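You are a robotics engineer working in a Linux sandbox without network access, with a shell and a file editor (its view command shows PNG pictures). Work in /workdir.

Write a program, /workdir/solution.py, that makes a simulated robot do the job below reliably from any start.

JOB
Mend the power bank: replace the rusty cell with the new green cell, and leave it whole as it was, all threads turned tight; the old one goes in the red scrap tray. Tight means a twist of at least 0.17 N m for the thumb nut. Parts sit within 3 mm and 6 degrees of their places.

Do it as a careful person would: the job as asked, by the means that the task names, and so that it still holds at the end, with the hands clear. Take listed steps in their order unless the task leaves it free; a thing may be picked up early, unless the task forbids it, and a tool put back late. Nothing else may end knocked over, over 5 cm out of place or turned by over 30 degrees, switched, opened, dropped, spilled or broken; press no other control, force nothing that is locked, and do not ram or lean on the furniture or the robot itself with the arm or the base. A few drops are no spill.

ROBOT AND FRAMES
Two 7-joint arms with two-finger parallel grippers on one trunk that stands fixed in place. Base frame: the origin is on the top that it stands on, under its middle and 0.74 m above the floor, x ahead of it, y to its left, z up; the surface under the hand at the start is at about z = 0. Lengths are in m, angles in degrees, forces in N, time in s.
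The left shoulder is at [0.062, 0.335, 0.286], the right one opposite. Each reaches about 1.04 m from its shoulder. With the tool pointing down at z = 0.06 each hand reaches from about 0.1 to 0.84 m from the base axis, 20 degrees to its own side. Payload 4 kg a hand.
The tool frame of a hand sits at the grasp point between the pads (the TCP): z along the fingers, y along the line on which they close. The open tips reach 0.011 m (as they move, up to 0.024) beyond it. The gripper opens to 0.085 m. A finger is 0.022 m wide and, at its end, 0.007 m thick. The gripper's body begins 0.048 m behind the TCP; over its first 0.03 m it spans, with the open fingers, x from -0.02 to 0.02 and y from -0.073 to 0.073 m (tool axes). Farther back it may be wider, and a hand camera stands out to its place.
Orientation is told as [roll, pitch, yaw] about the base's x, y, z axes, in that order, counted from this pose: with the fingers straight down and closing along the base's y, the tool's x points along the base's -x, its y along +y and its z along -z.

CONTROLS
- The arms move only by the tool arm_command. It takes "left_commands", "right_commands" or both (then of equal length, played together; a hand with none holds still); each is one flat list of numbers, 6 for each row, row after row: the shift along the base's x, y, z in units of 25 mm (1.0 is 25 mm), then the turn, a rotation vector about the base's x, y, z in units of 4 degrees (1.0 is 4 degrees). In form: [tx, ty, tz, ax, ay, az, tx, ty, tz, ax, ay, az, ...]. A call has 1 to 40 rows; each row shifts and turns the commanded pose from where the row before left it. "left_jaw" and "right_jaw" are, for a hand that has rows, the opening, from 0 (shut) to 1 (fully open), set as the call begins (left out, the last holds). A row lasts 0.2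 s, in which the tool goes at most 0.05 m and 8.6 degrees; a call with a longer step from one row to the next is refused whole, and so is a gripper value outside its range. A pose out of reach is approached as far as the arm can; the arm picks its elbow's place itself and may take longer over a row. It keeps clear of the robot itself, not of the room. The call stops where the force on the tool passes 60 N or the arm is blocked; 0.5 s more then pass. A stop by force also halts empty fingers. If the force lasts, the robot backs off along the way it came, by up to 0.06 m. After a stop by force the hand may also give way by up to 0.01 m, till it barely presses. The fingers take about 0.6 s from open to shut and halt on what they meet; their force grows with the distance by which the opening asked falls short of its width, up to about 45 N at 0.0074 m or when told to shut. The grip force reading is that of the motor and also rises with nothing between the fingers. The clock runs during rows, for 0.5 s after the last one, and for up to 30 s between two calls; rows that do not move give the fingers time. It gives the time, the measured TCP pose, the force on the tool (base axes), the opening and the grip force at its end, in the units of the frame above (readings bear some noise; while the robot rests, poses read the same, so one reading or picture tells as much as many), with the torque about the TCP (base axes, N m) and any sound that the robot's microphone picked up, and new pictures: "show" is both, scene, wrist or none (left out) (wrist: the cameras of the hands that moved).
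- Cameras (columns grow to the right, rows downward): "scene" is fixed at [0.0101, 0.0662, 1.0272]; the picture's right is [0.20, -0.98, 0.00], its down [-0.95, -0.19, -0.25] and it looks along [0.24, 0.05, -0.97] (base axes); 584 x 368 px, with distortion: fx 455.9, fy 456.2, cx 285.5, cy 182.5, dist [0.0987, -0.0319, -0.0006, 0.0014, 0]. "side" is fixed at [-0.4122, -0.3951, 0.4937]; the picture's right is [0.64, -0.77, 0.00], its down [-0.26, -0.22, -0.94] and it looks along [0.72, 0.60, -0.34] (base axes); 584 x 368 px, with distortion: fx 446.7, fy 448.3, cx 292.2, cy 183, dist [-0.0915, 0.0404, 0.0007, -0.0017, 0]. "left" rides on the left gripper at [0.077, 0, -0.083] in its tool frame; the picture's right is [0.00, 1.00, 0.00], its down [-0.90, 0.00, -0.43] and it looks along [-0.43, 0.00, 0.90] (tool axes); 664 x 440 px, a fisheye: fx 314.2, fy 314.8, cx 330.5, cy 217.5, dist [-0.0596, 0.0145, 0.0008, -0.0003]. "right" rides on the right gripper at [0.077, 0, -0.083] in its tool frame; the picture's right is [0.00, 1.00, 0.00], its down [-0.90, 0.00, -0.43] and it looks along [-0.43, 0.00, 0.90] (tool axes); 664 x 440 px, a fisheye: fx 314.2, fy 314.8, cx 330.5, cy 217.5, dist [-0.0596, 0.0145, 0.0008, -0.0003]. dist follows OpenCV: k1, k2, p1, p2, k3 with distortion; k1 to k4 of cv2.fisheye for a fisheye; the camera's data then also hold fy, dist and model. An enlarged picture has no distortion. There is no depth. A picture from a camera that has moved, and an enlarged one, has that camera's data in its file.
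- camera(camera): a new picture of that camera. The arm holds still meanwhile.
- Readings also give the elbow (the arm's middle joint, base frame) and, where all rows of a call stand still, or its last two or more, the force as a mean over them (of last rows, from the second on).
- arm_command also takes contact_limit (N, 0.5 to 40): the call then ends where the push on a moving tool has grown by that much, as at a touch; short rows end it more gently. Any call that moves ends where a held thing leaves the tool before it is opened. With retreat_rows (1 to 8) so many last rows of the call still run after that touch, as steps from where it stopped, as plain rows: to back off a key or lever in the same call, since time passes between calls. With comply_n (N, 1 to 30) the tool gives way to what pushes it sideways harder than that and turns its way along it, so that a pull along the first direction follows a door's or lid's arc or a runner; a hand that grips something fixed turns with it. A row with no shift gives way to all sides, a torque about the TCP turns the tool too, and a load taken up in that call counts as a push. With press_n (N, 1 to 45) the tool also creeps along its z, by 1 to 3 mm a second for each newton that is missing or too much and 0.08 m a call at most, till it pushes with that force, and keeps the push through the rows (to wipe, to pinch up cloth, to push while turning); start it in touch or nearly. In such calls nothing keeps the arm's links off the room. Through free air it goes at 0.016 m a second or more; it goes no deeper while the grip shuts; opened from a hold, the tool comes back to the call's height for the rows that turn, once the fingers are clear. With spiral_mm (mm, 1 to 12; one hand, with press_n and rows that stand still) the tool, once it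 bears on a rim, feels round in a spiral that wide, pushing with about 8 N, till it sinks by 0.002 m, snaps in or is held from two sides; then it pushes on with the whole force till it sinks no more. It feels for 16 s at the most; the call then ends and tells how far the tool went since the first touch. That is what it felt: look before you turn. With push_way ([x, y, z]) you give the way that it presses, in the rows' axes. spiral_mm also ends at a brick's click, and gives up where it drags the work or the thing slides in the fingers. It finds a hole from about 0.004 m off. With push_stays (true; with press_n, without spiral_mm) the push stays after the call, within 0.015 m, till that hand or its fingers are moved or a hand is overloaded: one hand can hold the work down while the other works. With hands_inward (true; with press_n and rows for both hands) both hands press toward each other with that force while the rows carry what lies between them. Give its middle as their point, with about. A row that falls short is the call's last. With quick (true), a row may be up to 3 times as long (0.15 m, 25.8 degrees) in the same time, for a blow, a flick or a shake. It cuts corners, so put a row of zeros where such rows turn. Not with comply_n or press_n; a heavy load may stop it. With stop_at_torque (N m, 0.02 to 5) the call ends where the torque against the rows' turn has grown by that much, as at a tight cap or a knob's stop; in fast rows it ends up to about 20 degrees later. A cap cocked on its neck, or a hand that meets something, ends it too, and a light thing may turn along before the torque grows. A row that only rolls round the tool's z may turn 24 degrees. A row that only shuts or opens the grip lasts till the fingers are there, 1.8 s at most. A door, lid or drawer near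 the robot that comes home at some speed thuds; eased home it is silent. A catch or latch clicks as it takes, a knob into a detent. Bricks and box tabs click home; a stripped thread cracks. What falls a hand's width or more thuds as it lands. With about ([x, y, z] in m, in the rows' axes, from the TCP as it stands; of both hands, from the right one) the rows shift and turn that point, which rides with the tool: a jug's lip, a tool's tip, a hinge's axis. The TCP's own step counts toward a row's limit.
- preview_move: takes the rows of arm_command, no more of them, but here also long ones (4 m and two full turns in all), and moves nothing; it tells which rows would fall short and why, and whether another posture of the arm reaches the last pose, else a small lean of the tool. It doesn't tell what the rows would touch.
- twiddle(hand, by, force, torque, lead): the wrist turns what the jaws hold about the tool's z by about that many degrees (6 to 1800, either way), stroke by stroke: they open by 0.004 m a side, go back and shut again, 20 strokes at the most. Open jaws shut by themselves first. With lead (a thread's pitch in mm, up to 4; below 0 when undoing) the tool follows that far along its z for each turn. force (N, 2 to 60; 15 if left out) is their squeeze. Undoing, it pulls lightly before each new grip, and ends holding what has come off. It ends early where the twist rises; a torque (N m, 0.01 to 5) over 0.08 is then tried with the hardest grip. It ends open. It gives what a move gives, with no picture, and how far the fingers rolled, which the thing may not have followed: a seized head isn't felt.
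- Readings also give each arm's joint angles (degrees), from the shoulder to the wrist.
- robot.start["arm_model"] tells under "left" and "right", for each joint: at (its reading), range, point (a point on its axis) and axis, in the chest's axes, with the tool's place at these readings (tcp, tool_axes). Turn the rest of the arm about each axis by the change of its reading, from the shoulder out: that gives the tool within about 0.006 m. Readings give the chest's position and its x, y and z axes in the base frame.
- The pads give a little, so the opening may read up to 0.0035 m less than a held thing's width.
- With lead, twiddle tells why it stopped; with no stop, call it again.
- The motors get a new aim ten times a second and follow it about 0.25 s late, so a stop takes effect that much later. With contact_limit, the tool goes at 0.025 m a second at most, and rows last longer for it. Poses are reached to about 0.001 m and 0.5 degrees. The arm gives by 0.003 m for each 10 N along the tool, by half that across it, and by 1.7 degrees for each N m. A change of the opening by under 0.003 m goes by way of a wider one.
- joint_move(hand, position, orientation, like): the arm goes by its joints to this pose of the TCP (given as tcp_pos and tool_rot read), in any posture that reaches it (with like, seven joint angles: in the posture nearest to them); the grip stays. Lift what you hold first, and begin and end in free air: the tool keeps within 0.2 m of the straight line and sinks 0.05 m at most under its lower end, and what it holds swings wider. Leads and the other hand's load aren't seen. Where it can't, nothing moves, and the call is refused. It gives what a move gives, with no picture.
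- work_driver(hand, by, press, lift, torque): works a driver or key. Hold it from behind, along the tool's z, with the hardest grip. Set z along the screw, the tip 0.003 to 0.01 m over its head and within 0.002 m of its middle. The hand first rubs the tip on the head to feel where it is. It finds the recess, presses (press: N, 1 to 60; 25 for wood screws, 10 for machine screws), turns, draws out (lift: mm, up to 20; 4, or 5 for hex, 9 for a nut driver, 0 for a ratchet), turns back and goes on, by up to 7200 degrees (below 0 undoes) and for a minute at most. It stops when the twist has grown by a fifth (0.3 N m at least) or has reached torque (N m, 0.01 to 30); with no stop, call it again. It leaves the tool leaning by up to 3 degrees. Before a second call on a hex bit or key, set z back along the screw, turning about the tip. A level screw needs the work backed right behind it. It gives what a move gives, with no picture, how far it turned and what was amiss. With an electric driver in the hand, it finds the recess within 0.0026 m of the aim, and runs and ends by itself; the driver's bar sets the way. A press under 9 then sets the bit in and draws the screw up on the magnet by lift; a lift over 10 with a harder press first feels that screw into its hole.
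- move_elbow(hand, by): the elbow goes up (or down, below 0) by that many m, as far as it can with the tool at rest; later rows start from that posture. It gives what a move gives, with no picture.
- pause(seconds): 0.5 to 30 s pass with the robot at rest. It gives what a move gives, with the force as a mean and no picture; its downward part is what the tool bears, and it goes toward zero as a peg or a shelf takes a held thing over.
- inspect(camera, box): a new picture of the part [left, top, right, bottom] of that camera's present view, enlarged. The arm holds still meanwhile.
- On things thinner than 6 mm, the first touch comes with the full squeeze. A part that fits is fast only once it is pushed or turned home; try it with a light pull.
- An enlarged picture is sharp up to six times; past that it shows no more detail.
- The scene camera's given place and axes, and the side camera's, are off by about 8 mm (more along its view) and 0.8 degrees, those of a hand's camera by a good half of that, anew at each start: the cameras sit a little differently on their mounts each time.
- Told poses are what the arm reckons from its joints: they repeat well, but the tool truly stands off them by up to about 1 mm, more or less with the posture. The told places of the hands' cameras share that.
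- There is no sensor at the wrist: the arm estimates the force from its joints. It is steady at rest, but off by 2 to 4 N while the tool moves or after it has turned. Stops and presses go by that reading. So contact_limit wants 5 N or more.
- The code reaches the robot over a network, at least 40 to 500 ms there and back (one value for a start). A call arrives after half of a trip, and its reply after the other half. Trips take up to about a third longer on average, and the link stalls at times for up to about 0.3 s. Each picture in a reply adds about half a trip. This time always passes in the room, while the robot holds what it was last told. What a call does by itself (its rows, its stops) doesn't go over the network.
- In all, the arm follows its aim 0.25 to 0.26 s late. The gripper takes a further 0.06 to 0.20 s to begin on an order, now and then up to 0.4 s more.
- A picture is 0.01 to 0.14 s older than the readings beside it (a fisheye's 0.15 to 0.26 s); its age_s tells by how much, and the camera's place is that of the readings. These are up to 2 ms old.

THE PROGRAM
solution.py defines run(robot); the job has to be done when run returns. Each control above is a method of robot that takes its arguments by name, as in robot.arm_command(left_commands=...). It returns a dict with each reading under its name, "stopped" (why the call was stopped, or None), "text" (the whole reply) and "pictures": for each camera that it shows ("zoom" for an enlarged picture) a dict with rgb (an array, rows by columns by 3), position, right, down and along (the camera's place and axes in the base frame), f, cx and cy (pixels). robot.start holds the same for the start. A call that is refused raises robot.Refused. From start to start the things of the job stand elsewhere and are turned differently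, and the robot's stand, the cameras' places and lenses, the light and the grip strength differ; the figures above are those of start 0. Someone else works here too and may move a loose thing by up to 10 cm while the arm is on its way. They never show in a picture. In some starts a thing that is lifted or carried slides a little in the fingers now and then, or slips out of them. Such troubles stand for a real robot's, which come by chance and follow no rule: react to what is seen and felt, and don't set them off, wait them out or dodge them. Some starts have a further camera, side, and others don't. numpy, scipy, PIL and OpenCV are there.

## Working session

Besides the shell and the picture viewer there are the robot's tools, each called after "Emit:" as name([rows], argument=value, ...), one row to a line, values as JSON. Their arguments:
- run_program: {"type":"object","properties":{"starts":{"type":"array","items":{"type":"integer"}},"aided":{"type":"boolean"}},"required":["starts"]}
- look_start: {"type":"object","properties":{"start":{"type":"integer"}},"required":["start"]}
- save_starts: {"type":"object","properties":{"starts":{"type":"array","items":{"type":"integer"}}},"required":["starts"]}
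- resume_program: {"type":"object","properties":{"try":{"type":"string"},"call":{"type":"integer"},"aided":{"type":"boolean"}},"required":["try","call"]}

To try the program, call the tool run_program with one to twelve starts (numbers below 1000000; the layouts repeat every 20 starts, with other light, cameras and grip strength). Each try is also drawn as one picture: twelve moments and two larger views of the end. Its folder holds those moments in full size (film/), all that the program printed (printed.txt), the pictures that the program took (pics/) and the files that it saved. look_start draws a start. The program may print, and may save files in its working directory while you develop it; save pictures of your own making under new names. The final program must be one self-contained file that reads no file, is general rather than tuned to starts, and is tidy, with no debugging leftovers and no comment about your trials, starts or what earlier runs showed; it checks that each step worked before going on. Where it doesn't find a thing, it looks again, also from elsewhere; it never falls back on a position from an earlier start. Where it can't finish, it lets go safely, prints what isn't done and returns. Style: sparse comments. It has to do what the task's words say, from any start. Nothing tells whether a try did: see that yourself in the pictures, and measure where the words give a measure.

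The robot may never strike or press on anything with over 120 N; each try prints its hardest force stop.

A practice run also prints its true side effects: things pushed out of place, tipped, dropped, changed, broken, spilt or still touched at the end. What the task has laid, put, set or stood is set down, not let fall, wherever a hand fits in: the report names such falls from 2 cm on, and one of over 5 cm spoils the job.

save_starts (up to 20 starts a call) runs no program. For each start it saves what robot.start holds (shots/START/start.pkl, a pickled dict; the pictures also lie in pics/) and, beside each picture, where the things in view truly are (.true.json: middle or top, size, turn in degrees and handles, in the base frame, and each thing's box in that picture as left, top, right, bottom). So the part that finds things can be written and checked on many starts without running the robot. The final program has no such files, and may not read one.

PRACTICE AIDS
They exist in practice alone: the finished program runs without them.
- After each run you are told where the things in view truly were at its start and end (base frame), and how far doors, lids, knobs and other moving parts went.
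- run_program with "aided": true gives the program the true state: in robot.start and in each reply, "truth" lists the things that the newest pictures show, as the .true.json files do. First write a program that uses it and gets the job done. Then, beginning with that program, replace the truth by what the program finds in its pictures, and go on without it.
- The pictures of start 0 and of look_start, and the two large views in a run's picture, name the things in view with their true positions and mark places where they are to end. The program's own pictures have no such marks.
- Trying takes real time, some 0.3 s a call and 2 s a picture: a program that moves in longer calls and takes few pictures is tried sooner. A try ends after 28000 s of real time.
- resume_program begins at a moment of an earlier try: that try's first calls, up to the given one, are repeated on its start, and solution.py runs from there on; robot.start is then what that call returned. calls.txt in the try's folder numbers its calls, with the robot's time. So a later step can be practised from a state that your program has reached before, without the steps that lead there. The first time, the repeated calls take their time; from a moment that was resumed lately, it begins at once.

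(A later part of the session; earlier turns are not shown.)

Emit:
run_program(starts=[160,163,166,167,172,173,176,177,179,184], aided=true)

```text
start 160: the program ran to its end; ended at 1298 s after 664 calls; force stops 0; side effects: none; picture: runs/041_start160/film.png
truly, at the start (base frame, m): green cell middle [0.159, 0.293, 0.033], turned -106.0 degrees; yellow hood middle [0.228, 0.06, 0.075], turned -90.0 degrees; thumb nut middle [0.228, 0.128, 0.105], turned -90.0 degrees; thumb nut middle [0.228, -0.008, 0.105], turned -90.0 degrees; scrap top [0.368, 0.116, 0.004], turned -95.0 degrees; leaflet middle [0.583, -0.055, 0.133], turned -99.0 degrees; red scrap tray middle [0.368, 0.116, 0.012], turned -95.0 degrees; power bank middle [0.212, 0.06, 0.056], turned -90.0 degrees; magnifying glass middle [0.618, 0.48, 0.009], turned -65.0 degrees; white key middle [0.309, 0.608, 0.007], turned -73.0 degrees; orange key middle [0.248, 0.607, 0.007], turned -85.0 degrees
truly, at the end (base frame, m): green cell middle [0.228, 0.06, 0.049], turned -1.0 degrees; blue contact board middle [0.228, 0.059, 0.087], turned -89.0 degrees; yellow hood middle [0.228, 0.061, 0.075], turned -90.0 degrees; thumb nut middle [0.227, 0.128, 0.105], turned 52.0 degrees; thumb nut middle [0.228, -0.008, 0.105], turned 124.0 degrees; rusty cell middle [0.369, 0.116, 0.037], turned -94.0 degrees; scrap top [0.368, 0.116, 0.004], turned -95.0 degrees; power bank middle [0.212, 0.06, 0.056], turned -90.0 degrees; red scrap tray middle [0.368, 0.116, 0.012], turned -95.0 degrees; leaflet middle [0.583, -0.055, 0.133], turned -99.0 degrees
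Trying to take off the first nut: the load slipped out of the fingers
Trying to lift off the hood: the load slipped out of the fingers
Trying to tighten the first nut: the first thumb nut does not go onto its stud

start 163: the program ran to its end; ended at 1116 s after 533 calls; force stops 0; side effects: none; picture: runs/041_start163/film.png
truly, at the start (base frame, m): green cell middle [0.353, 0.054, 0.033], turned -60.0 degrees; yellow hood middle [0.228, 0.06, 0.075], turned -90.0 degrees; thumb nut middle [0.228, 0.128, 0.105], turned -90.0 degrees; thumb nut middle [0.228, -0.008, 0.105], turned -90.0 degrees; scrap top [0.318, -0.19, 0.004], turned -90.0 degrees; leaflet middle [0.587, 0.03, 0.133], turned -93.0 degrees; red scrap tray middle [0.318, -0.19, 0.012], turned -90.0 degrees; power bank middle [0.212, 0.06, 0.056], turned -90.0 degrees; ring binder middle [0.588, -0.49, 0.159], turned -90.0 degrees; magnifying glass middle [0.618, 0.48, 0.009], turned -65.0 degrees
truly, at the end (base frame, m): green cell middle [0.228, 0.06, 0.049], turned -30.0 degrees; blue contact board middle [0.228, 0.06, 0.087], turned -89.0 degrees; yellow hood middle [0.228, 0.059, 0.075], turned -90.0 degrees; thumb nut middle [0.227, 0.128, 0.105], turned -53.0 degrees; thumb nut middle [0.228, -0.008, 0.105], turned -102.0 degrees; rusty cell middle [0.319, -0.191, 0.037], turned -120.0 degrees; scrap top [0.318, -0.19, 0.004], turned -90.0 degrees; power bank middle [0.212, 0.06, 0.056], turned -90.0 degrees; red scrap tray middle [0.318, -0.19, 0.012], turned -90.0 degrees; leaflet middle [0.587, 0.03, 0.133], turned -93.0 degrees
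Trying to lift off the contact board: the load slipped out of the fingers
Trying to tighten the second nut: the load slipped out of the fingers

start 166: the program ran to its end; ended at 1136 s after 597 calls; force stops 0; side effects: none; picture: runs/041_start166/film.png
truly, at the start (base frame, m): green cell middle [0.371, 0.011, 0.033], turned -139.0 degrees; yellow hood middle [0.228, 0.06, 0.075], turned -90.0 degrees; thumb nut middle [0.228, 0.128, 0.105], turned -90.0 degrees; thumb nut middle [0.228, -0.008, 0.105], turned -90.0 degrees; scrap top [0.318, -0.19, 0.004], turned -90.0 degrees; leaflet middle [0.537, -0.036, 0.133], turned -87.0 degrees; power bank middle [0.212, 0.06, 0.056], turned -90.0 degrees; red scrap tray middle [0.318, -0.19, 0.012], turned -90.0 degrees; ring binder middle [0.588, -0.49, 0.159], turned -90.0 degrees
truly, at the end (base frame, m): green cell middle [0.227, 0.06, 0.049], turned 164.0 degrees; blue contact board middle [0.227, 0.06, 0.087], turned -90.0 degrees; yellow hood middle [0.228, 0.06, 0.075], turned -90.0 degrees; thumb nut middle [0.228, 0.128, 0.105], turned -41.0 degrees; thumb nut middle [0.228, -0.008, 0.105], turned 137.0 degrees; rusty cell middle [0.319, -0.19, 0.037], turned -120.0 degrees; scrap top [0.318, -0.19, 0.004], turned -90.0 degrees; power bank middle [0.212, 0.06, 0.056], turned -90.0 degrees; red scrap tray middle [0.318, -0.19, 0.012], turned -90.0 degrees; leaflet middle [0.537, -0.036, 0.133], turned -87.0 degrees
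Trying to put back the contact board: the load slipped out of the fingers
Trying to put back the hood: the hood does not come away: the held thing left the tool

start 167: the program ran to its end; ended at 1071 s after 576 calls; force stops 0; side effects: none; picture: runs/041_start167/film.png
truly, at the start (base frame, m): green cell middle [0.285, -0.165, 0.033], turned 62.0 degrees; yellow hood middle [0.228, -0.04, 0.075], turned -90.0 degrees; thumb nut middle [0.228, 0.028, 0.105], turned -90.0 degrees; thumb nut middle [0.228, -0.108, 0.105], turned -90.0 degrees; scrap top [0.318, -0.29, 0.004], turned -90.0 degrees; ring binder middle [0.588, -0.59, 0.159], turned -90.0 degrees; leaflet middle [0.52, -0.117, 0.133], turned -96.0 degrees; red scrap tray middle [0.318, -0.29, 0.012], turned -90.0 degrees; power bank middle [0.212, -0.04, 0.056], turned -90.0 degrees
truly, at the end (base frame, m): green cell middle [0.228, -0.04, 0.049], turned 167.0 degrees; blue contact board middle [0.228, -0.04, 0.087], turned -90.0 degrees; yellow hood middle [0.228, -0.04, 0.075], turned -90.0 degrees; thumb nut middle [0.227, 0.028, 0.105], turned -44.0 degrees; thumb nut middle [0.228, -0.108, 0.105], turned 142.0 degrees; rusty cell middle [0.333, -0.293, 0.037], turned -103.0 degrees; scrap top [0.318, -0.29, 0.004], turned -90.0 degrees; power bank middle [0.212, -0.04, 0.056], turned -90.0 degrees; red scrap tray middle [0.318, -0.29, 0.012], turned -90.0 degrees; leaflet middle [0.52, -0.117, 0.133], turned -96.0 degrees
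Trying to put the rusty cell in the tray: the load slipped out of the fingers
Trying to put the rusty cell in the tray: the load slipped out of the fingers

start 172: the program ran to its end; ended at 1640 s after 784 calls; force stops 0; side effects: none; picture: runs/041_start172/film.png
truly, at the start (base frame, m): green cell middle [0.35, 0.151, 0.033], turned -163.0 degrees; yellow hood middle [0.204, 0.093, 0.075], turned -135.0 degrees; thumb nut middle [0.252, 0.141, 0.105], turned -135.0 degrees; thumb nut middle [0.156, 0.045, 0.105], turned -135.0 degrees; scrap top [0.091, -0.147, 0.004], turned -135.0 degrees; leaflet middle [0.427, -0.016, 0.133], turned -132.0 degrees; white key middle [0.564, 0.509, 0.007], turned -122.0 degrees; orange key middle [0.605, 0.466, 0.007], turned -130.0 degrees; white key middle [0.649, 0.424, 0.007], turned -118.0 degrees; power bank middle [0.192, 0.105, 0.056], turned -135.0 degrees
truly, at the end (base frame, m): green cell middle [0.204, 0.094, 0.049], turned -105.0 degrees; blue contact board middle [0.204, 0.094, 0.087], turned -134.0 degrees; yellow hood middle [0.204, 0.094, 0.075], turned -134.0 degrees; thumb nut middle [0.251, 0.142, 0.105], turned -87.0 degrees; thumb nut middle [0.156, 0.045, 0.105], turned 46.0 degrees; rusty cell middle [0.089, -0.146, 0.013], turned -45.0 degrees; scrap top [0.09, -0.147, 0.004], turned -135.0 degrees; power bank middle [0.192, 0.105, 0.056], turned -135.0 degrees; leaflet middle [0.427, -0.016, 0.133], turned -132.0 degrees; red scrap tray middle [0.09, -0.147, 0.012], turned -135.0 degrees
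Trying to put the rusty cell in the tray: the load slipped out of the fingers
Trying to put in the new cell: the load slipped out of the fingers

start 173: the program ran to its end; ended at 1363 s after 700 calls; force stops 0; side effects: none; picture: runs/041_start173/film.png
truly, at the start (base frame, m): green cell middle [0.345, 0.134, 0.033], turned 20.0 degrees; yellow hood middle [0.228, 0.06, 0.075], turned -90.0 degrees; thumb nut middle [0.228, 0.128, 0.105], turned -90.0 degrees; thumb nut middle [0.228, -0.008, 0.105], turned -90.0 degrees; scrap top [0.318, -0.19, 0.004], turned -90.0 degrees; leaflet middle [0.54, 0.001, 0.133], turned -95.0 degrees; red scrap tray middle [0.318, -0.19, 0.012], turned -90.0 degrees; power bank middle [0.212, 0.06, 0.056], turned -90.0 degrees; magnifying glass middle [0.618, 0.48, 0.009], turned -65.0 degrees; ring binder middle [0.588, -0.49, 0.159], turned -90.0 degrees
truly, at the end (base frame, m): green cell middle [0.227, 0.06, 0.049], turned 49.0 degrees; blue contact board middle [0.227, 0.06, 0.087], turned -90.0 degrees; yellow hood middle [0.228, 0.06, 0.075], turned -90.0 degrees; thumb nut middle [0.227, 0.128, 0.105], turned -22.0 degrees; thumb nut middle [0.228, -0.008, 0.105], turned 156.0 degrees; rusty cell middle [0.319, -0.19, 0.037], turned -120.0 degrees; scrap top [0.318, -0.19, 0.004], turned -90.0 degrees; power bank middle [0.212, 0.06, 0.056], turned -90.0 degrees; red scrap tray middle [0.318, -0.19, 0.012], turned -90.0 degrees; leaflet middle [0.54, 0.001, 0.133], turned -95.0 degrees
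Trying to put back the contact board: the load slipped out of the fingers
Trying to put back the hood: the load slipped out of the fingers
Trying to tighten the second nut: the second thumb nut does not go onto its stud

start 176: the program ran to its end; ended at 1174 s after 605 calls; force stops 0; side effects: none; picture: runs/041_start176/film.png
truly, at the start (base frame, m): green cell middle [0.242, 0.277, 0.033], turned -106.0 degrees; yellow hood middle [0.228, 0.06, 0.075], turned -90.0 degrees; thumb nut middle [0.228, 0.128, 0.105], turned -90.0 degrees; thumb nut middle [0.228, -0.008, 0.105], turned -90.0 degrees; scrap top [0.318, -0.19, 0.004], turned -90.0 degrees; leaflet middle [0.533, -0.019, 0.133], turned -83.0 degrees; magnifying glass middle [0.618, 0.48, 0.009], turned -65.0 degrees; red scrap tray middle [0.318, -0.19, 0.012], turned -90.0 degrees; power bank middle [0.212, 0.06, 0.056], turned -90.0 degrees; white key middle [0.309, 0.608, 0.007], turned -73.0 degrees; orange key middle [0.248, 0.607, 0.007], turned -85.0 degrees; ring binder middle [0.588, -0.49, 0.159], turned -90.0 degrees
truly, at the end (base frame, m): green cell middle [0.227, 0.059, 0.049], turned -91.0 degrees; blue contact board middle [0.228, 0.059, 0.087], turned -90.0 degrees; yellow hood middle [0.227, 0.059, 0.075], turned -90.0 degrees; thumb nut middle [0.227, 0.127, 0.105], turned -51.0 degrees; thumb nut middle [0.228, -0.009, 0.105], turned 78.0 degrees; rusty cell middle [0.318, -0.191, 0.037], turned -120.0 degrees; scrap top [0.318, -0.19, 0.004], turned -90.0 degrees; power bank middle [0.212, 0.059, 0.056], turned -90.0 degrees; red scrap tray middle [0.318, -0.19, 0.012], turned -90.0 degrees; leaflet middle [0.533, -0.019, 0.133], turned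 -83.0 degrees
Trying to lift off the contact board: the load slipped out of the fingers
Trying to put back the contact board: the load slipped out of the fingers

start 177: the program ran to its end; ended at 1397 s after 702 calls; force stops 0; side effects: none; picture: runs/041_start177/film.png
truly, at the start (base frame, m): green cell middle [0.091, -0.032, 0.033], turned 177.0 degrees; yellow hood middle [0.228, -0.04, 0.075], turned -90.0 degrees; thumb nut middle [0.228, 0.028, 0.105], turned -90.0 degrees; thumb nut middle [0.228, -0.108, 0.105], turned -90.0 degrees; scrap top [0.269, -0.199, 0.004], turned 13.0 degrees; ring binder middle [0.588, -0.59, 0.159], turned -90.0 degrees; leaflet middle [0.568, -0.168, 0.133], turned -107.0 degrees; magnifying glass middle [0.618, 0.38, 0.009], turned -65.0 degrees; red scrap tray middle [0.269, -0.199, 0.012], turned 13.0 degrees; power bank middle [0.212, -0.04, 0.056], turned -90.0 degrees
truly, at the end (base frame, m): green cell middle [0.227, -0.04, 0.049], turned -48.0 degrees; blue contact board middle [0.227, -0.041, 0.087], turned -90.0 degrees; yellow hood middle [0.228, -0.041, 0.075], turned -90.0 degrees; thumb nut middle [0.227, 0.028, 0.105], turned -48.0 degrees; thumb nut middle [0.228, -0.108, 0.105], turned 146.0 degrees; rusty cell middle [0.294, -0.18, 0.037], turned -125.0 degrees; scrap top [0.269, -0.199, 0.004], turned 13.0 degrees; power bank middle [0.212, -0.04, 0.056], turned -90.0 degrees; red scrap tray middle [0.269, -0.199, 0.012], turned 13.0 degrees; leaflet middle [0.568, -0.168, 0.133], turned -107.0 degrees
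Trying to take off the first nut: the load slipped out of the fingers
Trying to put the rusty cell in the tray: the load slipped out of the fingers
Trying to tighten the second nut: the second thumb nut does not go onto its stud

start 179: the program ran to its end; ended at 1423 s after 598 calls; force stops 0; side effects: none; picture: runs/041_start179/film.png
truly, at the start (base frame, m): green cell middle [0.341, 0.162, 0.033], turned 123.0 degrees; yellow hood middle [0.228, 0.06, 0.075], turned -90.0 degrees; thumb nut middle [0.228, 0.128, 0.105], turned -90.0 degrees; thumb nut middle [0.228, -0.008, 0.105], turned -90.0 degrees; scrap top [0.318, -0.19, 0.004], turned -90.0 degrees; leaflet middle [0.558, 0.034, 0.133], turned -90.0 degrees; red scrap tray middle [0.318, -0.19, 0.012], turned -90.0 degrees; power bank middle [0.212, 0.06, 0.056], turned -90.0 degrees; ring binder middle [0.588, -0.49, 0.159], turned -90.0 degrees; magnifying glass middle [0.618, 0.48, 0.009], turned -65.0 degrees
truly, at the end (base frame, m): green cell middle [0.228, 0.06, 0.049], turned 154.0 degrees; blue contact board middle [0.228, 0.059, 0.087], turned -89.0 degrees; yellow hood middle [0.228, 0.06, 0.075], turned -90.0 degrees; thumb nut middle [0.228, 0.128, 0.105], turned 48.0 degrees; thumb nut middle [0.228, -0.008, 0.105], turned 112.0 degrees; rusty cell middle [0.318, -0.191, 0.037], turned -121.0 degrees; scrap top [0.318, -0.19, 0.004], turned -90.0 degrees; power bank middle [0.212, 0.06, 0.056], turned -90.0 degrees; red scrap tray middle [0.318, -0.19, 0.012], turned -90.0 degrees; leaflet middle [0.558, 0.034, 0.133], turned -90.0 degrees
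Trying to take off the first nut: the load slipped out of the fingers
Trying to take off the second nut: the load slipped out of the fingers
Trying to tighten the first nut: the load slipped out of the fingers

start 184: the program ran to its end; ended at 1144 s after 625 calls; force stops 0; side effects: none; picture: runs/041_start184/film.png
truly, at the start (base frame, m): green cell middle [0.393, -0.01, 0.033], turned -79.0 degrees; yellow hood middle [0.228, -0.09, 0.075], turned -90.0 degrees; thumb nut middle [0.228, -0.022, 0.105], turned -90.0 degrees; thumb nut middle [0.228, -0.158, 0.105], turned -90.0 degrees; scrap top [0.318, -0.34, 0.004], turned -90.0 degrees; ring binder middle [0.588, -0.64, 0.159], turned -90.0 degrees; leaflet middle [0.58, -0.101, 0.133], turned -92.0 degrees; red scrap tray middle [0.318, -0.34, 0.012], turned -90.0 degrees; power bank middle [0.212, -0.09, 0.056], turned -90.0 degrees
truly, at the end (base frame, m): green cell middle [0.228, -0.089, 0.049], turned -64.0 degrees; blue contact board middle [0.228, -0.09, 0.087], turned -90.0 degrees; yellow hood middle [0.228, -0.091, 0.075], turned -90.0 degrees; thumb nut middle [0.227, -0.022, 0.105], turned 122.0 degrees; thumb nut middle [0.228, -0.158, 0.105], turned 140.0 degrees; rusty cell middle [0.334, -0.345, 0.037], turned -150.0 degrees; scrap top [0.318, -0.34, 0.004], turned -90.0 degrees; power bank middle [0.212, -0.09, 0.056], turned -90.0 degrees; red scrap tray middle [0.318, -0.34, 0.012], turned -90.0 degrees; leaflet middle [0.58, -0.101, 0.133], turned -92.0 degrees
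Trying to take off the second nut: the load slipped out of the fingers
Trying to tighten the second nut: the second thumb nut does not go onto its stud
```

```bash
cd /workdir; for f in runs/041_*/out.txt; do echo "## $f"; awk '/   stud /{f=1} /twiddle|TROUBLE/{if(f)print; f=0} f' $f | grep -v align | sed -e 's/ yaw.*//' | cut -c1-130 | awk '/ hold /{next} {print}' ; done
```

```text
## runs/041_start160/out.txt
[393 776s]    stud [227.9 129.5 108.1] moved [0.1 0.8 0.1] [0.71 0.91]
[393 776s]    ** AIM ERROR [1.6 1.3 0. ]
[397 780s]      touch True [ 0.1 -0.1  9.6] z 133.0 F [2.4, -0.5, -0.4]
[398 783s]      touch False [-0.4  0.6 -0.1] z 163.1 F [-1.2, -0.7, -0.9]
[403 788s]      touch True [ 0.2  0.5 11.1] z 133.5 F [-2.2, 0.1, 2.1]
[404 790s]      touch False [ 0.1 -0.1 -0.3] z 162.5 F [0.9, 0.7, 0.1]
[411 799s]      touch True [ 0.  -1.  10.1] z 133.2 F [0.8, -0.4, -1.4]
[412 801s]      touch False [-0.3  0.5 -0. ] z 162.9 F [-0.5, 1.2, -0.8]
[416 805s]      touch True [0.2 0.1 9.9] z 133.3 F [0.3, 2.1, 3.0]
[417 807s]      touch False [-0.1 -0.1 -0.2] z 162.6 F [1.6, -2.5, -1.8]
[423 814s]      touch True [-0.1 -0.3 10.1] z 133.2 F [0.7, 0.4, 1.8]
[424 816s]      touch False [0.  0.2 0.3] z 163.3 F [0.2, 0.9, -1.7]
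[429 821s]      touch True [ 0.3  0.5 10.1] z 133.0 F [-0.5, 0.1, 0.2]
[430 824s]      touch False [-0.1 -0.5 -0.1] z 162.5 F [-0.9, -0.6, -1.7]
[434 827s]      touch True [-0.1 -0.2 10.2] z 133.2 F [1.5, -0.1, 0.5]
[435 830s]      touch False [ 0.2  0.  -0.7] z 162.1 F [-1.5, -0.7, -0.7]
[442 838s]      touch True [ 0.4  0.4 10.5] z 133.2 F [0.5, 1.6, 0.2]
[443 840s]      touch False [-0.4  0.3 -0.4] z 162.4 F [-0.3, -0.4, -1.1]
Trying to tighten the first nut: the first thumb nut does not go onto its stud
[443 840s] !! TROUBLE; recover
[491 921s]    stud [228.  129.3 108.2] moved [0.2 0.6 0.2] [0.68 0.9 ]
[491 921s]    ** AIM ERROR [-0.2  1.2  0. ]
[495 925s]      touch True [ 0.3 -0.5  8.8] z 132.5 F [-0.3, -3.7, -1.9]
[496 928s]      touch False [0.  0.7 1. ] z 164.4 F [-0.4, -0.2, 1.0]
[503 936s]      touch True [ 0.  -0.3  9.8] z 133.3 F [-1.0, -0.6, 0.3]
[504 938s]      touch False [ 0.3  0.2 -0.1] z 163.5 F [0.3, 0.6, -0.2]
[509 944s]      touch True [ 0.3  0.2 10.4] z 133.8 F [-0.1, -1.3, 1.3]
[510 946s]      touch False [-0.3 -0.1 -0.8] z 162.6 F [-0.2, 1.5, -3.5]
[514 950s]      touch True [-0.2 -0.1  9.6] z 133.6 F [1.2, 0.5, 0.6]
[515 952s]      touch False [ 0.4  0.1 -0.2] z 163.2 F [-0.3, -0.7, 0.4]
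[520 957s]      touch True [-0.1  0.  10.8] z 134.0 F [-0.4, -0.6, 2.2]
[521 960s]      touch False [ 0.1  0.8 -0.2] z 163.1 F [0.1, 1.0, -3.4]
[527 967s]      touch True [ 0.4 -0.5  5.8] z 129.4 F [1.1, 1.2, 2.7]
[566 1094s] twiddle: the twist at the wrist rose to the torque asked for 
[595 1132s]    stud [228.6  -7.5 108.1] moved [ 0.5 -0.2  0.1] [0.51 0.76]
[595 1132s]    ** AIM ERROR [-2. -0.  0.]
[602 1140s]      touch True [ 0.2 -0.4 10.6] z 133.6 F [-1.1, -0.1, 0.9]
[603 1143s]      touch False [ 0.8  0.2 -0.1] z 162.9 F [-0.3, 0.5, -0.7]
[610 1151s]      touch True [-0.7  0.1 10.4] z 133.6 F [-0.8, 0.2, 1.0]
[611 1153s]      touch False [ 0.6 -0.1 -0. ] z 163.1 F [1.9, -0.3, -0.6]
[618 1162s]      touch True [-0.2 -0.2  6.1] z 129.0 F [0.9, -0.8, -1.0]
[657 1288s] twiddle: the twist at the wrist rose to the torque asked for 
## runs/041_start163/out.txt
[352 696s]    stud [227.2 128.2 108.6] moved [-0.1  0.2  0.6] [0.73 0.87]
[352 696s]    ** AIM ERROR [ 1.4 -1.2  0. ]
[357 703s]      touch True [-0.2  0.7  6.7] z 130.1 F [-0.5, 0.6, 0.7]
[396 833s] twiddle: the twist at the wrist rose to the torque asked for 
[480 970s]    stud [228.3  -8.3 108.3] moved [ 0.7 -0.3  0.3] [0.75 0.73]
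[480 970s]    ** AIM ERROR [ 1.2 -1.7  0. ]
[487 979s]      touch True [-1.   0.8  6.6] z 129.8 F [-1.0, 0.7, 0.9]
[526 1106s] twiddle: the twist at the wrist rose to the torque asked for 
## runs/041_start166/out.txt
[423 775s]    stud [227.1 128.9 108.2] moved [0.7 0.6 0.2] [0.74 0.88]
[423 775s]    ** AIM ERROR [-2.1  0.4  0. ]
[430 783s]      touch True [-0.3 -0.2  9.9] z 133.4 F [-1.3, -0.4, 0.5]
[431 786s]      touch False [-0.1 -0.1  0.1] z 163.2 F [0.2, 0.0, -0.2]
[438 793s]      touch True [-0.1  0.5 10.4] z 133.6 F [-0.1, -0.8, -0.2]
[439 795s]      touch False [ 0.1 -0.9 -0.1] z 163.0 F [-0.1, -2.4, -0.5]
[443 798s]      touch True [ 0.1  0.6 10.5] z 133.5 F [-0.5, 1.3, -0.9]
[444 800s]      touch False [ 0.4 -0.7 -0.4] z 162.6 F [-1.8, -0.8, 0.9]
[448 804s]      touch True [-0.1  0.2 10.3] z 133.4 F [-1.9, 0.5, 0.5]
[449 806s]      touch False [ 0.  -0.5 -0.2] z 162.9 F [0.7, 0.3, 1.2]
[455 812s]      touch True [-0.2 -0.2 10.5] z 133.6 F [-1.4, 0.7, -0.8]
[456 814s]      touch False [-0.2  0.5  0. ] z 163.1 F [0.5, 0.7, -0.6]
[461 819s]      touch True [ 0.5  0.4 10. ] z 133.5 F [1.6, 0.0, 0.2]
[462 821s]      touch False [-0.2 -0.2  0.4] z 163.7 F [0.9, -0.2, 0.8]
[469 828s]      touch True [ 0.1 -0.7 10.4] z 133.5 F [-0.9, 3.1, 0.7]
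[470 831s]      touch False [ 0.4 -0.3 -0.4] z 162.6 F [0.1, -1.5, 0.7]
[475 836s]      touch True [0.9 0.1 5.9] z 129.2 F [-0.5, 1.2, -0.1]
[514 961s] twiddle: the twist at the wrist rose to the torque asked for 
[542 992s]    stud [228.1  -7.2 108.5] moved [1.3 0.5 0.5] [0.69 0.51]
[542 992s]    ** AIM ERROR [1.4 0.6 0. ]
[546 996s]      touch True [-0.1  0.9 10.2] z 133.6 F [-2.9, 0.6, 2.4]
[547 998s]      touch False [-0.1 -0.7 -0.3] z 162.8 F [0.5, -0.8, -1.0]
[551 1001s]      touch True [-0.8 -0.6  5.6] z 129.4 F [0.3, 0.4, 1.7]
[590 1126s] twiddle: the twist at the wrist rose to the torque asked for 
## runs/041_start167/out.txt
[395 703s]    stud [228.8  27.2 108.2] moved [0.1 0.4 0.2] [0.66 0.92]
[395 703s]    ** AIM ERROR [ 1.6 -0.3  0. ]
[400 708s]      touch True [-0.2  0.5  8.8] z 132.8 F [-1.9, 1.7, -0.2]
[401 711s]      touch False [ 0.4 -0.1  0.2] z 164.1 F [-0.1, -0.5, 0.4]
[408 718s]      touch True [ 0.2  0.1 10.2] z 133.9 F [-0.2, -1.1, 1.4]
[409 721s]      touch False [ 0.1 -0.2 -0.1] z 163.8 F [0.0, 0.3, -1.2]
[413 724s]      touch True [-0.2 -0.9 10.2] z 133.8 F [0.9, -0.1, 0.5]
[414 726s]      touch False [ 0.8  1.  -0.2] z 163.4 F [0.6, 0.8, -1.3]
[421 734s]      touch True [ 0.  -0.2  6.1] z 129.6 F [0.1, -0.3, 1.5]
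[460 859s] twiddle: the twist at the wrist rose to the torque asked for 
[489 892s]    stud [ 228.8 -108.9  108.3] moved [-0.2  0.2  0.3] [0.64 0.71]
[489 892s]    ** AIM ERROR [1.1 1.7 0. ]
[494 897s]      touch True [ 0.7 -0.2 10.1] z 133.6 F [1.3, 0.5, -0.1]
[495 900s]      touch False [-0.5  0.1  0. ] z 163.4 F [0.0, -1.0, -0.8]
[502 907s]      touch True [-0.1  0.3  9.6] z 133.8 F [-0.5, 0.2, 0.9]
[503 909s]      touch False [ 0.  -0.6 -0.6] z 162.7 F [0.4, 0.9, -0.4]
[509 915s]      touch True [ 0.3 -0.4  9.9] z 133.6 F [-0.6, 0.4, 0.5]
[510 917s]      touch False [-0.5  0.2  0.4] z 163.7 F [1.2, 0.2, -0.2]
[515 922s]      touch True [ 0.3 -0.9  9.1] z 132.8 F [0.6, -0.9, -0.5]
[516 925s]      touch False [-0.4  1.2  0.5] z 163.9 F [-0.2, -0.7, -0.8]
[522 930s]      touch True [-0.1  0.   9.9] z 133.7 F [-2.0, 0.0, 1.2]
[523 933s]      touch False [0.3 0.  0.1] z 163.7 F [0.8, -0.5, -1.6]
[530 940s]      touch True [-0.4 -0.5  5.4] z 129.5 F [-1.7, -1.3, 0.3]
[569 1061s] twiddle: the twist at the wrist rose to the torque asked for 
## runs/041_start172/out.txt
[575 1164s]    stud [252.4 142.1 107.3] moved [ 0.4  0.3 -0.7] [0.91 0.88]
[575 1164s]    ** AIM ERROR [-1.1  2.   0. ]
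[579 1171s]      touch True [0.  0.6 9.6] z 133.6 F [1.0, -1.5, 2.3]
[580 1174s]      touch False [-0.6 -0.4  0.2] z 163.9 F [-3.4, 0.0, -2.0]
[587 1184s]      touch True [ 0.3  0.2 10.4] z 133.7 F [1.0, -0.7, 0.9]
[588 1186s]      touch False [-0.6 -0.7 -0.7] z 162.5 F [-1.0, 1.3, -1.7]
[594 1195s]      touch True [ 0.  -0.3 10.2] z 133.7 F [-0.6, -1.0, 3.1]
[595 1197s]      touch False [-0.3  0.  -0.1] z 163.0 F [0.2, 0.6, -3.9]
[600 1204s]      touch True [ 0.5  0.1 10.1] z 133.6 F [-2.5, -2.0, 0.5]
[601 1207s]      touch False [-0.3 -0.5  0.3] z 163.7 F [2.8, 0.4, -2.9]
[608 1217s]      touch True [ 0.1  0.2 10. ] z 133.4 F [1.5, 0.2, 0.0]
[609 1220s]      touch False [ 0.1  0.  -0. ] z 163.5 F [-1.0, -0.9, -2.4]
[615 1228s]      touch True [ 0.2  0.3 10.2] z 133.5 F [1.9, -0.2, 1.9]
[616 1230s]      touch False [-0.5 -0.3  0.2] z 163.6 F [-1.0, 0.8, -1.2]
[621 1237s]      touch True [ 0.1  0.1 10.2] z 133.7 F [-1.8, 1.2, 0.7]
[622 1240s]      touch False [ 0.  0. -0.] z 163.2 F [2.2, -0.8, -0.4]
[626 1245s]      touch True [ 0.  -0.7  5.6] z 129.2 F [0.0, -1.1, -0.4]
[665 1381s] twiddle: the twist at the wrist rose to the torque asked for 
[692 1420s]    stud [156.   44.9 108.2] moved [-0.5 -0.1  0.2] [0.72 0.87]
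[692 1420s]    ** AIM ERROR [ 1.5 -1.7  0. ]
[698 1430s]      touch True [0.4 0.7 9.9] z 133.5 F [-0.4, -0.2, -0.2]
[699 1432s]      touch False [-0.3 -0.6 -0.5] z 162.5 F [-1.1, 0.3, -0.6]
[704 1438s]      touch True [ 0.4  0.8 11. ] z 133.7 F [-1.4, -0.4, -1.1]
[705 1441s]      touch False [-0.4 -0.4 -0.3] z 162.1 F [0.4, -0.2, 0.7]
[712 1451s]      touch True [ 0.1  0.4 10.3] z 133.6 F [-1.8, -0.5, -0.2]
[713 1454s]      touch False [-0.1 -0.8 -0.2] z 162.9 F [1.2, 0.3, -0.6]
[719 1462s]      touch True [ 0.   0.1 10.3] z 133.6 F [-1.6, -0.1, 0.1]
[720 1464s]      touch False [-0.3 -0.4  0.3] z 163.3 F [-0.2, 0.2, -1.7]
[724 1469s]      touch True [ 0.1 -0.1 11. ] z 133.7 F [1.5, -0.6, -0.2]
[725 1472s]      touch False [-0.5  0.   0.2] z 163.3 F [-0.7, 1.0, -2.0]
[732 1482s]      touch True [-0.1  0.  11. ] z 133.6 F [-1.7, -1.4, 1.4]
[733 1484s]      touch False [-0.5 -0.5 -0.5] z 162.5 F [0.0, 0.0, -0.7]
[738 1491s]      touch True [-0.8  0.3  5.3] z 129.1 F [2.1, -0.5, -0.3]
[777 1629s] twiddle: the twist at the wrist rose to the torque asked for 
## runs/041_start173/out.txt
[449 875s]    stud [228.3 128.1 108.2] moved [0.5 0.1 0.2] [0.75 0.91]
[449 875s]    ** AIM ERROR [ 2. -1.  0.]
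[453 879s]      touch True [ 0.3 -0.5  9.9] z 133.6 F [0.9, -0.2, 0.5]
[454 882s]      touch False [-0.3  0.4 -0. ] z 163.6 F [-0.6, -1.6, -2.4]
[461 891s]      touch True [-0.9 -0.4  5.5] z 129.5 F [-1.2, 0.0, -0.1]
[500 1020s] twiddle: the twist at the wrist rose to the torque asked for 
[530 1060s]    stud [228.4  -8.3 108.1] moved [ 0.2 -0.2  0.1] [0.48 0.68]
[530 1060s]    ** AIM ERROR [0.2 2.1 0. ]
[534 1064s]      touch True [ 0.1  0.9 10.5] z 134.1 F [-0.9, 0.2, 0.4]
[535 1066s]      touch False [-0.3 -0.9  0.2] z 163.7 F [0.9, -0.3, -1.0]
[539 1070s]      touch True [-0.2  0.9 10.4] z 133.6 F [-0.1, 1.0, 0.6]
[540 1072s]      touch False [ 0.2 -1.   0.6] z 164.1 F [1.0, -0.1, -0.2]
[545 1078s]      touch True [ 0.1  0.6 10. ] z 133.9 F [-0.1, 0.3, 1.1]
[546 1080s]      touch False [ 0.2 -0.6 -0.6] z 162.9 F [-1.5, 0.1, -2.4]
[550 1084s]      touch True [-0.2  0.7  9.8] z 133.8 F [-1.6, 1.7, -1.0]
[551 1086s]      touch False [ 0.3 -0.5  0.1] z 163.5 F [0.4, -2.0, 0.3]
[555 1090s]      touch True [-0.2  0.7 10.6] z 133.9 F [1.0, -0.4, 2.0]
[556 1092s]      touch False [ 0.1 -0.5 -0.3] z 163.1 F [0.7, 0.7, -2.2]
[563 1100s]      touch True [0.1 0.  9.8] z 133.4 F [0.0, -2.1, 0.7]
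[564 1103s]      touch False [-0.1  0.   0.7] z 163.9 F [0.1, 0.8, -0.7]
[569 1108s]      touch True [-0.2 -0.2 10. ] z 133.9 F [1.1, -2.0, 1.7]
[570 1110s]      touch False [-0.1 -0.4 -0.1] z 163.3 F [0.0, 2.2, -3.2]
[574 1114s]      touch True [-0.3  0.3 10.5] z 133.8 F [-1.0, 0.1, 2.0]
[575 1116s]      touch False [ 0.5 -0.4 -0.3] z 162.8 F [0.7, 0.9, -0.9]
Trying to tighten the second nut: the second thumb nut does not go onto its stud
[575 1116s] !! TROUBLE; recover
[619 1185s]    stud [228.6  -8.1 108. ] moved [ 0.3 -0.1  0. ] [0.68 0.72]
[619 1185s]    ** AIM ERROR [-1.   1.1  0. ]
[624 1191s]      touch True [-0.1  0.  10.2] z 134.0 F [0.3, 0.6, 0.6]
[625 1194s]      touch False [-0.2 -0.5 -0.4] z 163.2 F [0.2, -0.6, -1.6]
[629 1197s]      touch True [ 0.7  0.7 10.4] z 134.1 F [0.0, 1.1, -0.8]
[630 1200s]      touch False [-0.7 -0.9 -0.4] z 163.2 F [-1.3, -0.9, -0.2]
[635 1205s]      touch True [ 0.5  0.1 10. ] z 133.4 F [0.0, -1.4, -1.4]
[636 1207s]      touch False [-0.5  0.1  0. ] z 163.4 F [-0.6, 1.1, -0.2]
[641 1212s]      touch True [ 0.6  0.1 10.5] z 134.1 F [0.9, -0.4, 0.2]
[642 1215s]      touch False [-0.9  0.5  0.6] z 164.0 F [0.7, 0.7, -0.5]
[648 1221s]      touch True [ 0.5  0.3 10.1] z 134.2 F [0.2, -0.9, 0.2]
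[649 1224s]      touch False [-0.6  0.2 -0.2] z 163.3 F [-0.2, 0.9, -1.5]
[654 1229s]      touch True [ 0.7 -0.5  6.1] z 129.7 F [0.3, 0.5, 0.1]
[693 1353s] twiddle: the twist at the wrist rose to the torque asked for 
## runs/041_start176/out.txt
[430 811s]    stud [226.8 128.5 108.5] moved [0.5 0.2 0.5] [0.63 0.76]
[430 811s]    ** AIM ERROR [-0.1  1.9  0. ]
[435 816s]      touch True [-0.1  0.3  9.9] z 134.1 F [0.1, -0.1, 0.0]
[436 819s]      touch False [ 0.1 -0.4 -0.4] z 163.4 F [1.2, 0.9, -1.6]
[443 826s]      touch True [0.4 0.3 9.8] z 134.1 F [0.0, -0.2, 0.5]
[444 829s]      touch False [-0.1 -0.6 -0.2] z 163.7 F [-0.2, 0.2, -1.8]
[449 834s]      touch True [ 0.5  0.6 10. ] z 133.8 F [-0.7, 0.0, 0.3]
[450 836s]      touch False [ 0.  -0.6  0.6] z 163.8 F [-0.2, 1.8, -0.3]
[456 842s]      touch True [ 0.1  0.1 10.4] z 134.0 F [0.6, -1.6, 0.8]
[457 844s]      touch False [ 0.4 -0.4  0. ] z 163.4 F [-0.7, 2.0, -1.8]
[464 852s]      touch True [-0.3  0.5 10.2] z 134.1 F [0.1, 0.4, 1.1]
[465 854s]      touch False [ 0.1 -0.7  0.1] z 163.3 F [-0.3, -0.4, -1.6]
[472 862s]      touch True [ 0.2  0.7 10.6] z 133.8 F [-0.6, -1.0, 1.3]
[473 864s]      touch False [-0.2 -0.6  0.1] z 163.3 F [0.4, 0.5, -2.7]
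[480 872s]      touch True [0.6 0.  9.8] z 134.0 F [-1.2, -0.3, 1.2]
[481 874s]      touch False [ 0.  -0.2 -0.1] z 163.3 F [0.5, -1.2, -2.3]
[485 877s]      touch True [-0.6 -0.8  6.5] z 129.8 F [0.7, -0.2, 1.5]
[524 1001s] twiddle: the twist at the wrist rose to the torque asked for 
[554 1038s]    stud [228.4  -7.  107.8] moved [ 2.   0.7 -0.2] [0.72 0.78]
[554 1038s]    ** AIM ERROR [-1.3 -1.5  0. ]
[559 1043s]      touch True [0.5 0.5 5.8] z 129.4 F [-1.5, -0.4, 0.2]
[598 1165s] twiddle: the twist at the wrist rose to the torque asked for 
## runs/041_start177/out.txt
[399 815s]    stud [228.4  28.5 108.5] moved [-0.5  0.7  0.5] [0.61 0.76]
[399 815s]    ** AIM ERROR [-2.2  0.7  0. ]
[403 820s]      touch True [-0.1  0.  10.6] z 133.9 F [-1.3, -0.7, 0.7]
[404 823s]      touch False [-0.1  0.  -0.2] z 162.9 F [0.3, 1.1, -0.9]
[408 827s]      touch True [ 0.2  0.4 10.2] z 133.7 F [1.4, -0.6, 1.8]
[409 830s]      touch False [-0.3 -0.6 -0.3] z 162.7 F [1.2, -0.5, -2.7]
[414 836s]      touch True [ 0.1  0.2 10.4] z 133.7 F [0.2, -0.1, -0.7]
[415 838s]      touch False [-0.4 -0.7 -0.8] z 162.4 F [-0.7, 1.3, -1.3]
[421 846s]      touch True [ 0.3  0.1 10.3] z 133.8 F [0.2, 0.3, 1.6]
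[422 848s]      touch False [ 0.2  0.  -0.3] z 162.6 F [1.4, 1.5, -2.4]
[429 857s]      touch True [ 0.4  0.2 10.5] z 133.9 F [-1.0, 0.1, -0.7]
[430 860s]      touch False [ 0.2 -0.3 -0.1] z 163.0 F [0.3, -2.9, -2.6]
[436 867s]      touch True [ 0.2  0.6 10.3] z 133.7 F [-1.0, -1.4, 0.2]
[437 870s]      touch False [-0.1 -0.4  0.3] z 163.7 F [3.1, 2.0, -0.4]
[443 877s]      touch True [0.4 0.6 9.5] z 133.7 F [0.3, -1.1, -0.5]
[444 880s]      touch False [ 0.3 -0.5 -0.3] z 163.2 F [0.2, 1.6, -2.2]
[449 886s]      touch True [0.8 0.6 5.6] z 129.4 F [0.0, 1.0, 4.4]
[488 1016s] twiddle: the twist at the wrist rose to the torque asked for 
[515 1054s]    stud [ 228.8 -107.4  108.3] moved [0.2 0.7 0.3] [0.68 0.81]
[515 1054s]    ** AIM ERROR [2.1 1.4 0. ]
[522 1064s]      touch True [-0.3  0.6 10.2] z 133.6 F [0.6, -1.7, 1.8]
[523 1066s]      touch False [-0.1 -0.7 -0.1] z 162.7 F [1.0, 1.0, -1.0]
[530 1075s]      touch True [-0.5  0.2  9.9] z 133.4 F [1.0, 2.4, 0.0]
[531 1078s]      touch False [ 0.2 -0.2 -0.1] z 163.0 F [-0.4, -0.9, -1.4]
[535 1082s]      touch True [ 0.1  0.  10.1] z 133.4 F [2.9, 0.1, 0.4]
[536 1084s]      touch False [-0.3 -0.4 -0.1] z 163.1 F [-1.9, -0.4, -0.6]
[543 1094s]      touch True [0.9 0.5 9.8] z 133.5 F [-1.6, 1.6, 0.0]
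[544 1096s]      touch False [-1.1 -0.3 -0.2] z 162.9 F [0.1, -2.1, -0.7]
[548 1100s]      touch True [ 0.6  0.2 10.3] z 133.5 F [-1.6, 0.3, -1.4]
[549 1102s]      touch False [-0.6 -0.2 -0.1] z 162.9 F [1.6, 0.1, 1.7]
[553 1107s]      touch True [-0.1  0.4  9.8] z 132.9 F [-0.9, -0.8, 1.3]
[554 1110s]      touch False [ 0.  -0.3  0.2] z 163.2 F [1.1, -0.6, -3.0]
[561 1118s]      touch True [ 0.  -0.3 10.2] z 133.4 F [-0.2, 0.0, 0.1]
[562 1121s]      touch False [0.  0.7 0.3] z 163.4 F [-0.2, 0.6, -1.9]
[566 1125s]      touch True [ 0.1  0.4 10. ] z 133.3 F [0.6, 0.7, 0.8]
[567 1128s]      touch False [ 0.  -0.6 -0.2] z 162.8 F [-3.5, 0.5, -1.5]
Trying to tighten the second nut: the second thumb nut does not go onto its stud
[567 1128s] !! TROUBLE; recover
[610 1199s]    stud [ 228.9 -107.2  108.3] moved [0.3 0.9 0.3] [0.7  0.95]
[610 1199s]    ** AIM ERROR [-1.4  1.1  0. ]
[616 1208s]      touch True [ 0.1  0.7 10.2] z 134.7 F [1.1, 1.8, 0.1]
[617 1210s]      touch False [-0.5 -0.1 -0.4] z 163.5 F [-2.2, 0.5, -1.5]
[622 1216s]      touch True [-0.1  0.3 11.3] z 134.6 F [-1.3, 0.1, -0.8]
[623 1218s]      touch False [-0.3 -0.2 -0.2] z 163.4 F [-0.4, -0.4, -2.7]
[627 1222s]      touch True [ 0.7  0.9 10.6] z 134.4 F [0.0, 0.0, -1.1]
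[628 1225s]      touch False [-0.3 -0.7  0.4] z 164.2 F [0.8, 0.6, -1.0]
[633 1231s]      touch True [-0.9 -0.4 10.3] z 134.5 F [-1.9, 1.9, 0.6]
[634 1233s]      touch False [ 0.   0.2 -0.3] z 163.6 F [0.8, -2.1, -1.7]
[639 1239s]      touch True [ 0.   0.5 10.2] z 134.5 F [-1.9, 3.1, -2.0]
[640 1242s]      touch False [-0.1 -0.9 -0.1] z 163.8 F [-1.1, -0.7, -0.6]
[646 1249s]      touch True [-0.1  0.1 10.3] z 134.5 F [1.2, -1.8, 3.8]
[647 1251s]      touch False [ 0.1 -0.4 -0.7] z 163.5 F [-1.4, 1.7, -3.3]
[651 1255s]      touch True [ 0.6  0.6 10.2] z 134.5 F [-1.9, -0.7, 0.1]
[652 1258s]      touch False [-0.6 -0.7 -0.1] z 163.5 F [1.6, 1.1, -2.1]
[656 1262s]      touch True [-0.2 -0.4  5.3] z 130.2 F [-2.8, -0.1, -0.9]
[695 1383s] twiddle: the twist at the wrist rose to the torque asked for 
## runs/041_start179/out.txt
[463 1082s]    stud [229.7 129.  108. ] moved [-0.3  0.9  0. ] [0.65 0.91]
[463 1082s]    ** AIM ERROR [-1.7  0.2  0. ]
[468 1088s]      touch True [-0.1 -0.1 10.2] z 132.1 F [-0.2, 1.0, 1.0]
[469 1090s]      touch False [ 0.2  0.  -0.4] z 161.4 F [-0.1, -0.8, -3.2]
[473 1094s]      touch True [-0.1  0.1 10.3] z 132.4 F [-0.2, -0.3, 0.6]
[474 1097s]      touch False [ 0.  -0.1 -0.3] z 161.6 F [0.1, -0.5, -2.7]
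[479 1102s]      touch True [-0.5  0.1  5.5] z 127.8 F [-0.9, -0.3, 0.7]
[518 1233s] twiddle: the twist at the wrist rose to the torque asked for 
[548 1273s]    stud [229.4  -7.4 108.1] moved [0.2 0.5 0.1] [0.79 0.73]
[548 1273s]    ** AIM ERROR [-1.6 -0.8  0. ]
[552 1278s]      touch True [0.4 0.3 6.1] z 130.2 F [-0.7, -0.8, 0.7]
[591 1414s] twiddle: the twist at the wrist rose to the torque asked for 
## runs/041_start184/out.txt
[366 671s]    stud [228.5 -22.2 108.7] moved [ 0.9 -0.   0.7] [0.55 0.78]
[366 671s]    ** AIM ERROR [-1.3  1.7  0. ]
[372 677s]      touch True [ 0.6  0.1 10.1] z 134.5 F [0.2, 1.5, 0.5]
[373 680s]      touch False [-0.8 -0.3 -0.7] z 163.4 F [-0.2, -1.5, -0.5]
[380 687s]      touch True [ 0.6  0.3 11.1] z 134.5 F [-0.1, 0.7, 0.2]
[381 689s]      touch False [-0.9  0.   0.5] z 164.2 F [-0.7, -1.7, -0.8]
[386 694s]      touch True [ 0.4  0.5 10.6] z 134.6 F [0.0, 1.2, 0.3]
[387 696s]      touch False [ 0.1 -1.1 -0.3] z 163.7 F [-1.4, -0.2, -1.3]
[392 701s]      touch True [ 0.4 -0.3 10.7] z 134.4 F [-1.0, 0.1, 0.4]
[393 703s]      touch False [-0.5 -0.4 -0.3] z 163.6 F [1.3, -0.6, -1.0]
[398 708s]      touch True [ 0.5  0.3 10.1] z 134.5 F [-0.9, -0.8, 1.1]
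[399 710s]      touch False [-0.8 -0.2  0.1] z 164.3 F [1.3, 1.0, -0.6]
[404 715s]      touch True [ 0.5 -0.1 10.5] z 134.6 F [-1.0, -0.4, 0.8]
[405 717s]      touch False [-0.7 -0.3 -0.1] z 163.8 F [0.1, 0.3, -0.4]
[411 724s]      touch True [ 0.7 -0.1 10.1] z 134.3 F [-0.8, -0.7, -1.2]
[412 726s]      touch False [-0.9 -0.1 -0.7] z 163.2 F [-0.8, 0.2, -0.4]
[419 734s]      touch True [ 0.3 -0.4  5.8] z 130.3 F [1.3, 0.5, 1.9]
[458 856s] twiddle: the twist at the wrist rose to the torque asked for 
[486 891s]    stud [ 228.2 -157.6  108.3] moved [0.4 0.5 0.3] [0.66 0.49]
[486 891s]    ** AIM ERROR [0.  2.1 0. ]
[490 895s]      touch True [0.3 0.5 9.6] z 134.9 F [-0.8, 0.1, 0.7]
[491 897s]      touch False [-0.1 -0.8 -0.3] z 164.9 F [-0.1, -0.4, -1.4]
[495 900s]      touch True [0.4 0.1 9.8] z 135.2 F [-0.2, -1.2, 0.9]
[496 903s]      touch False [-0.5 -0.1  0.3] z 165.4 F [-0.3, -0.3, -2.7]
[500 906s]      touch True [ 0.3  0.8 10. ] z 135.1 F [-0.6, -0.7, 1.1]
[501 908s]      touch False [ 0.  -0.5  0.1] z 165.1 F [1.3, -0.6, -1.1]
[506 913s]      touch True [ 0.2  0.2 10.5] z 135.3 F [-0.6, 0.0, 1.7]
[507 915s]      touch False [-0.7  0.  -0.5] z 164.2 F [-0.6, 0.7, -1.5]
[511 918s]      touch True [0.8 0.8 9.7] z 134.9 F [-0.1, -0.8, 0.7]
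[512 921s]      touch False [-0.6 -1.2 -0.8] z 163.8 F [0.1, -0.3, -1.7]
[517 926s]      touch True [ 0.7 -0.2  8.5] z 133.9 F [-1.3, -0.3, -1.2]
[518 928s]      touch False [-0.5 -0.1  0.6] z 165.5 F [0.3, -0.6, -0.5]
[524 934s]      touch True [-0.6 -0.6 10. ] z 134.9 F [0.8, 0.1, -0.1]
[525 936s]      touch False [ 0.   0.7 -0.4] z 164.2 F [-0.8, 0.5, -1.2]
[532 944s]      touch True [ 0.4  0.8 11. ] z 135.0 F [0.1, 1.1, 1.4]
[533 946s]      touch False [-1.  -0.6 -0.5] z 163.8 F [-0.3, -0.7, -1.5]
Trying to tighten the second nut: the second thumb nut does not go onto its stud
[533 946s] !! TROUBLE; recover
[575 1008s]    stud [ 228.1 -157.5  107.9] moved [ 0.4  0.6 -0.1] [0.78 0.91]
[575 1008s]    ** AIM ERROR [-1.5  0.3  0. ]
[579 1012s]      touch True [ 0.5 -0.2  5.4] z 130.6 F [0.2, 0.0, 1.2]
[618 1136s] twiddle: the twist at the wrist rose to the torque asked for 
```

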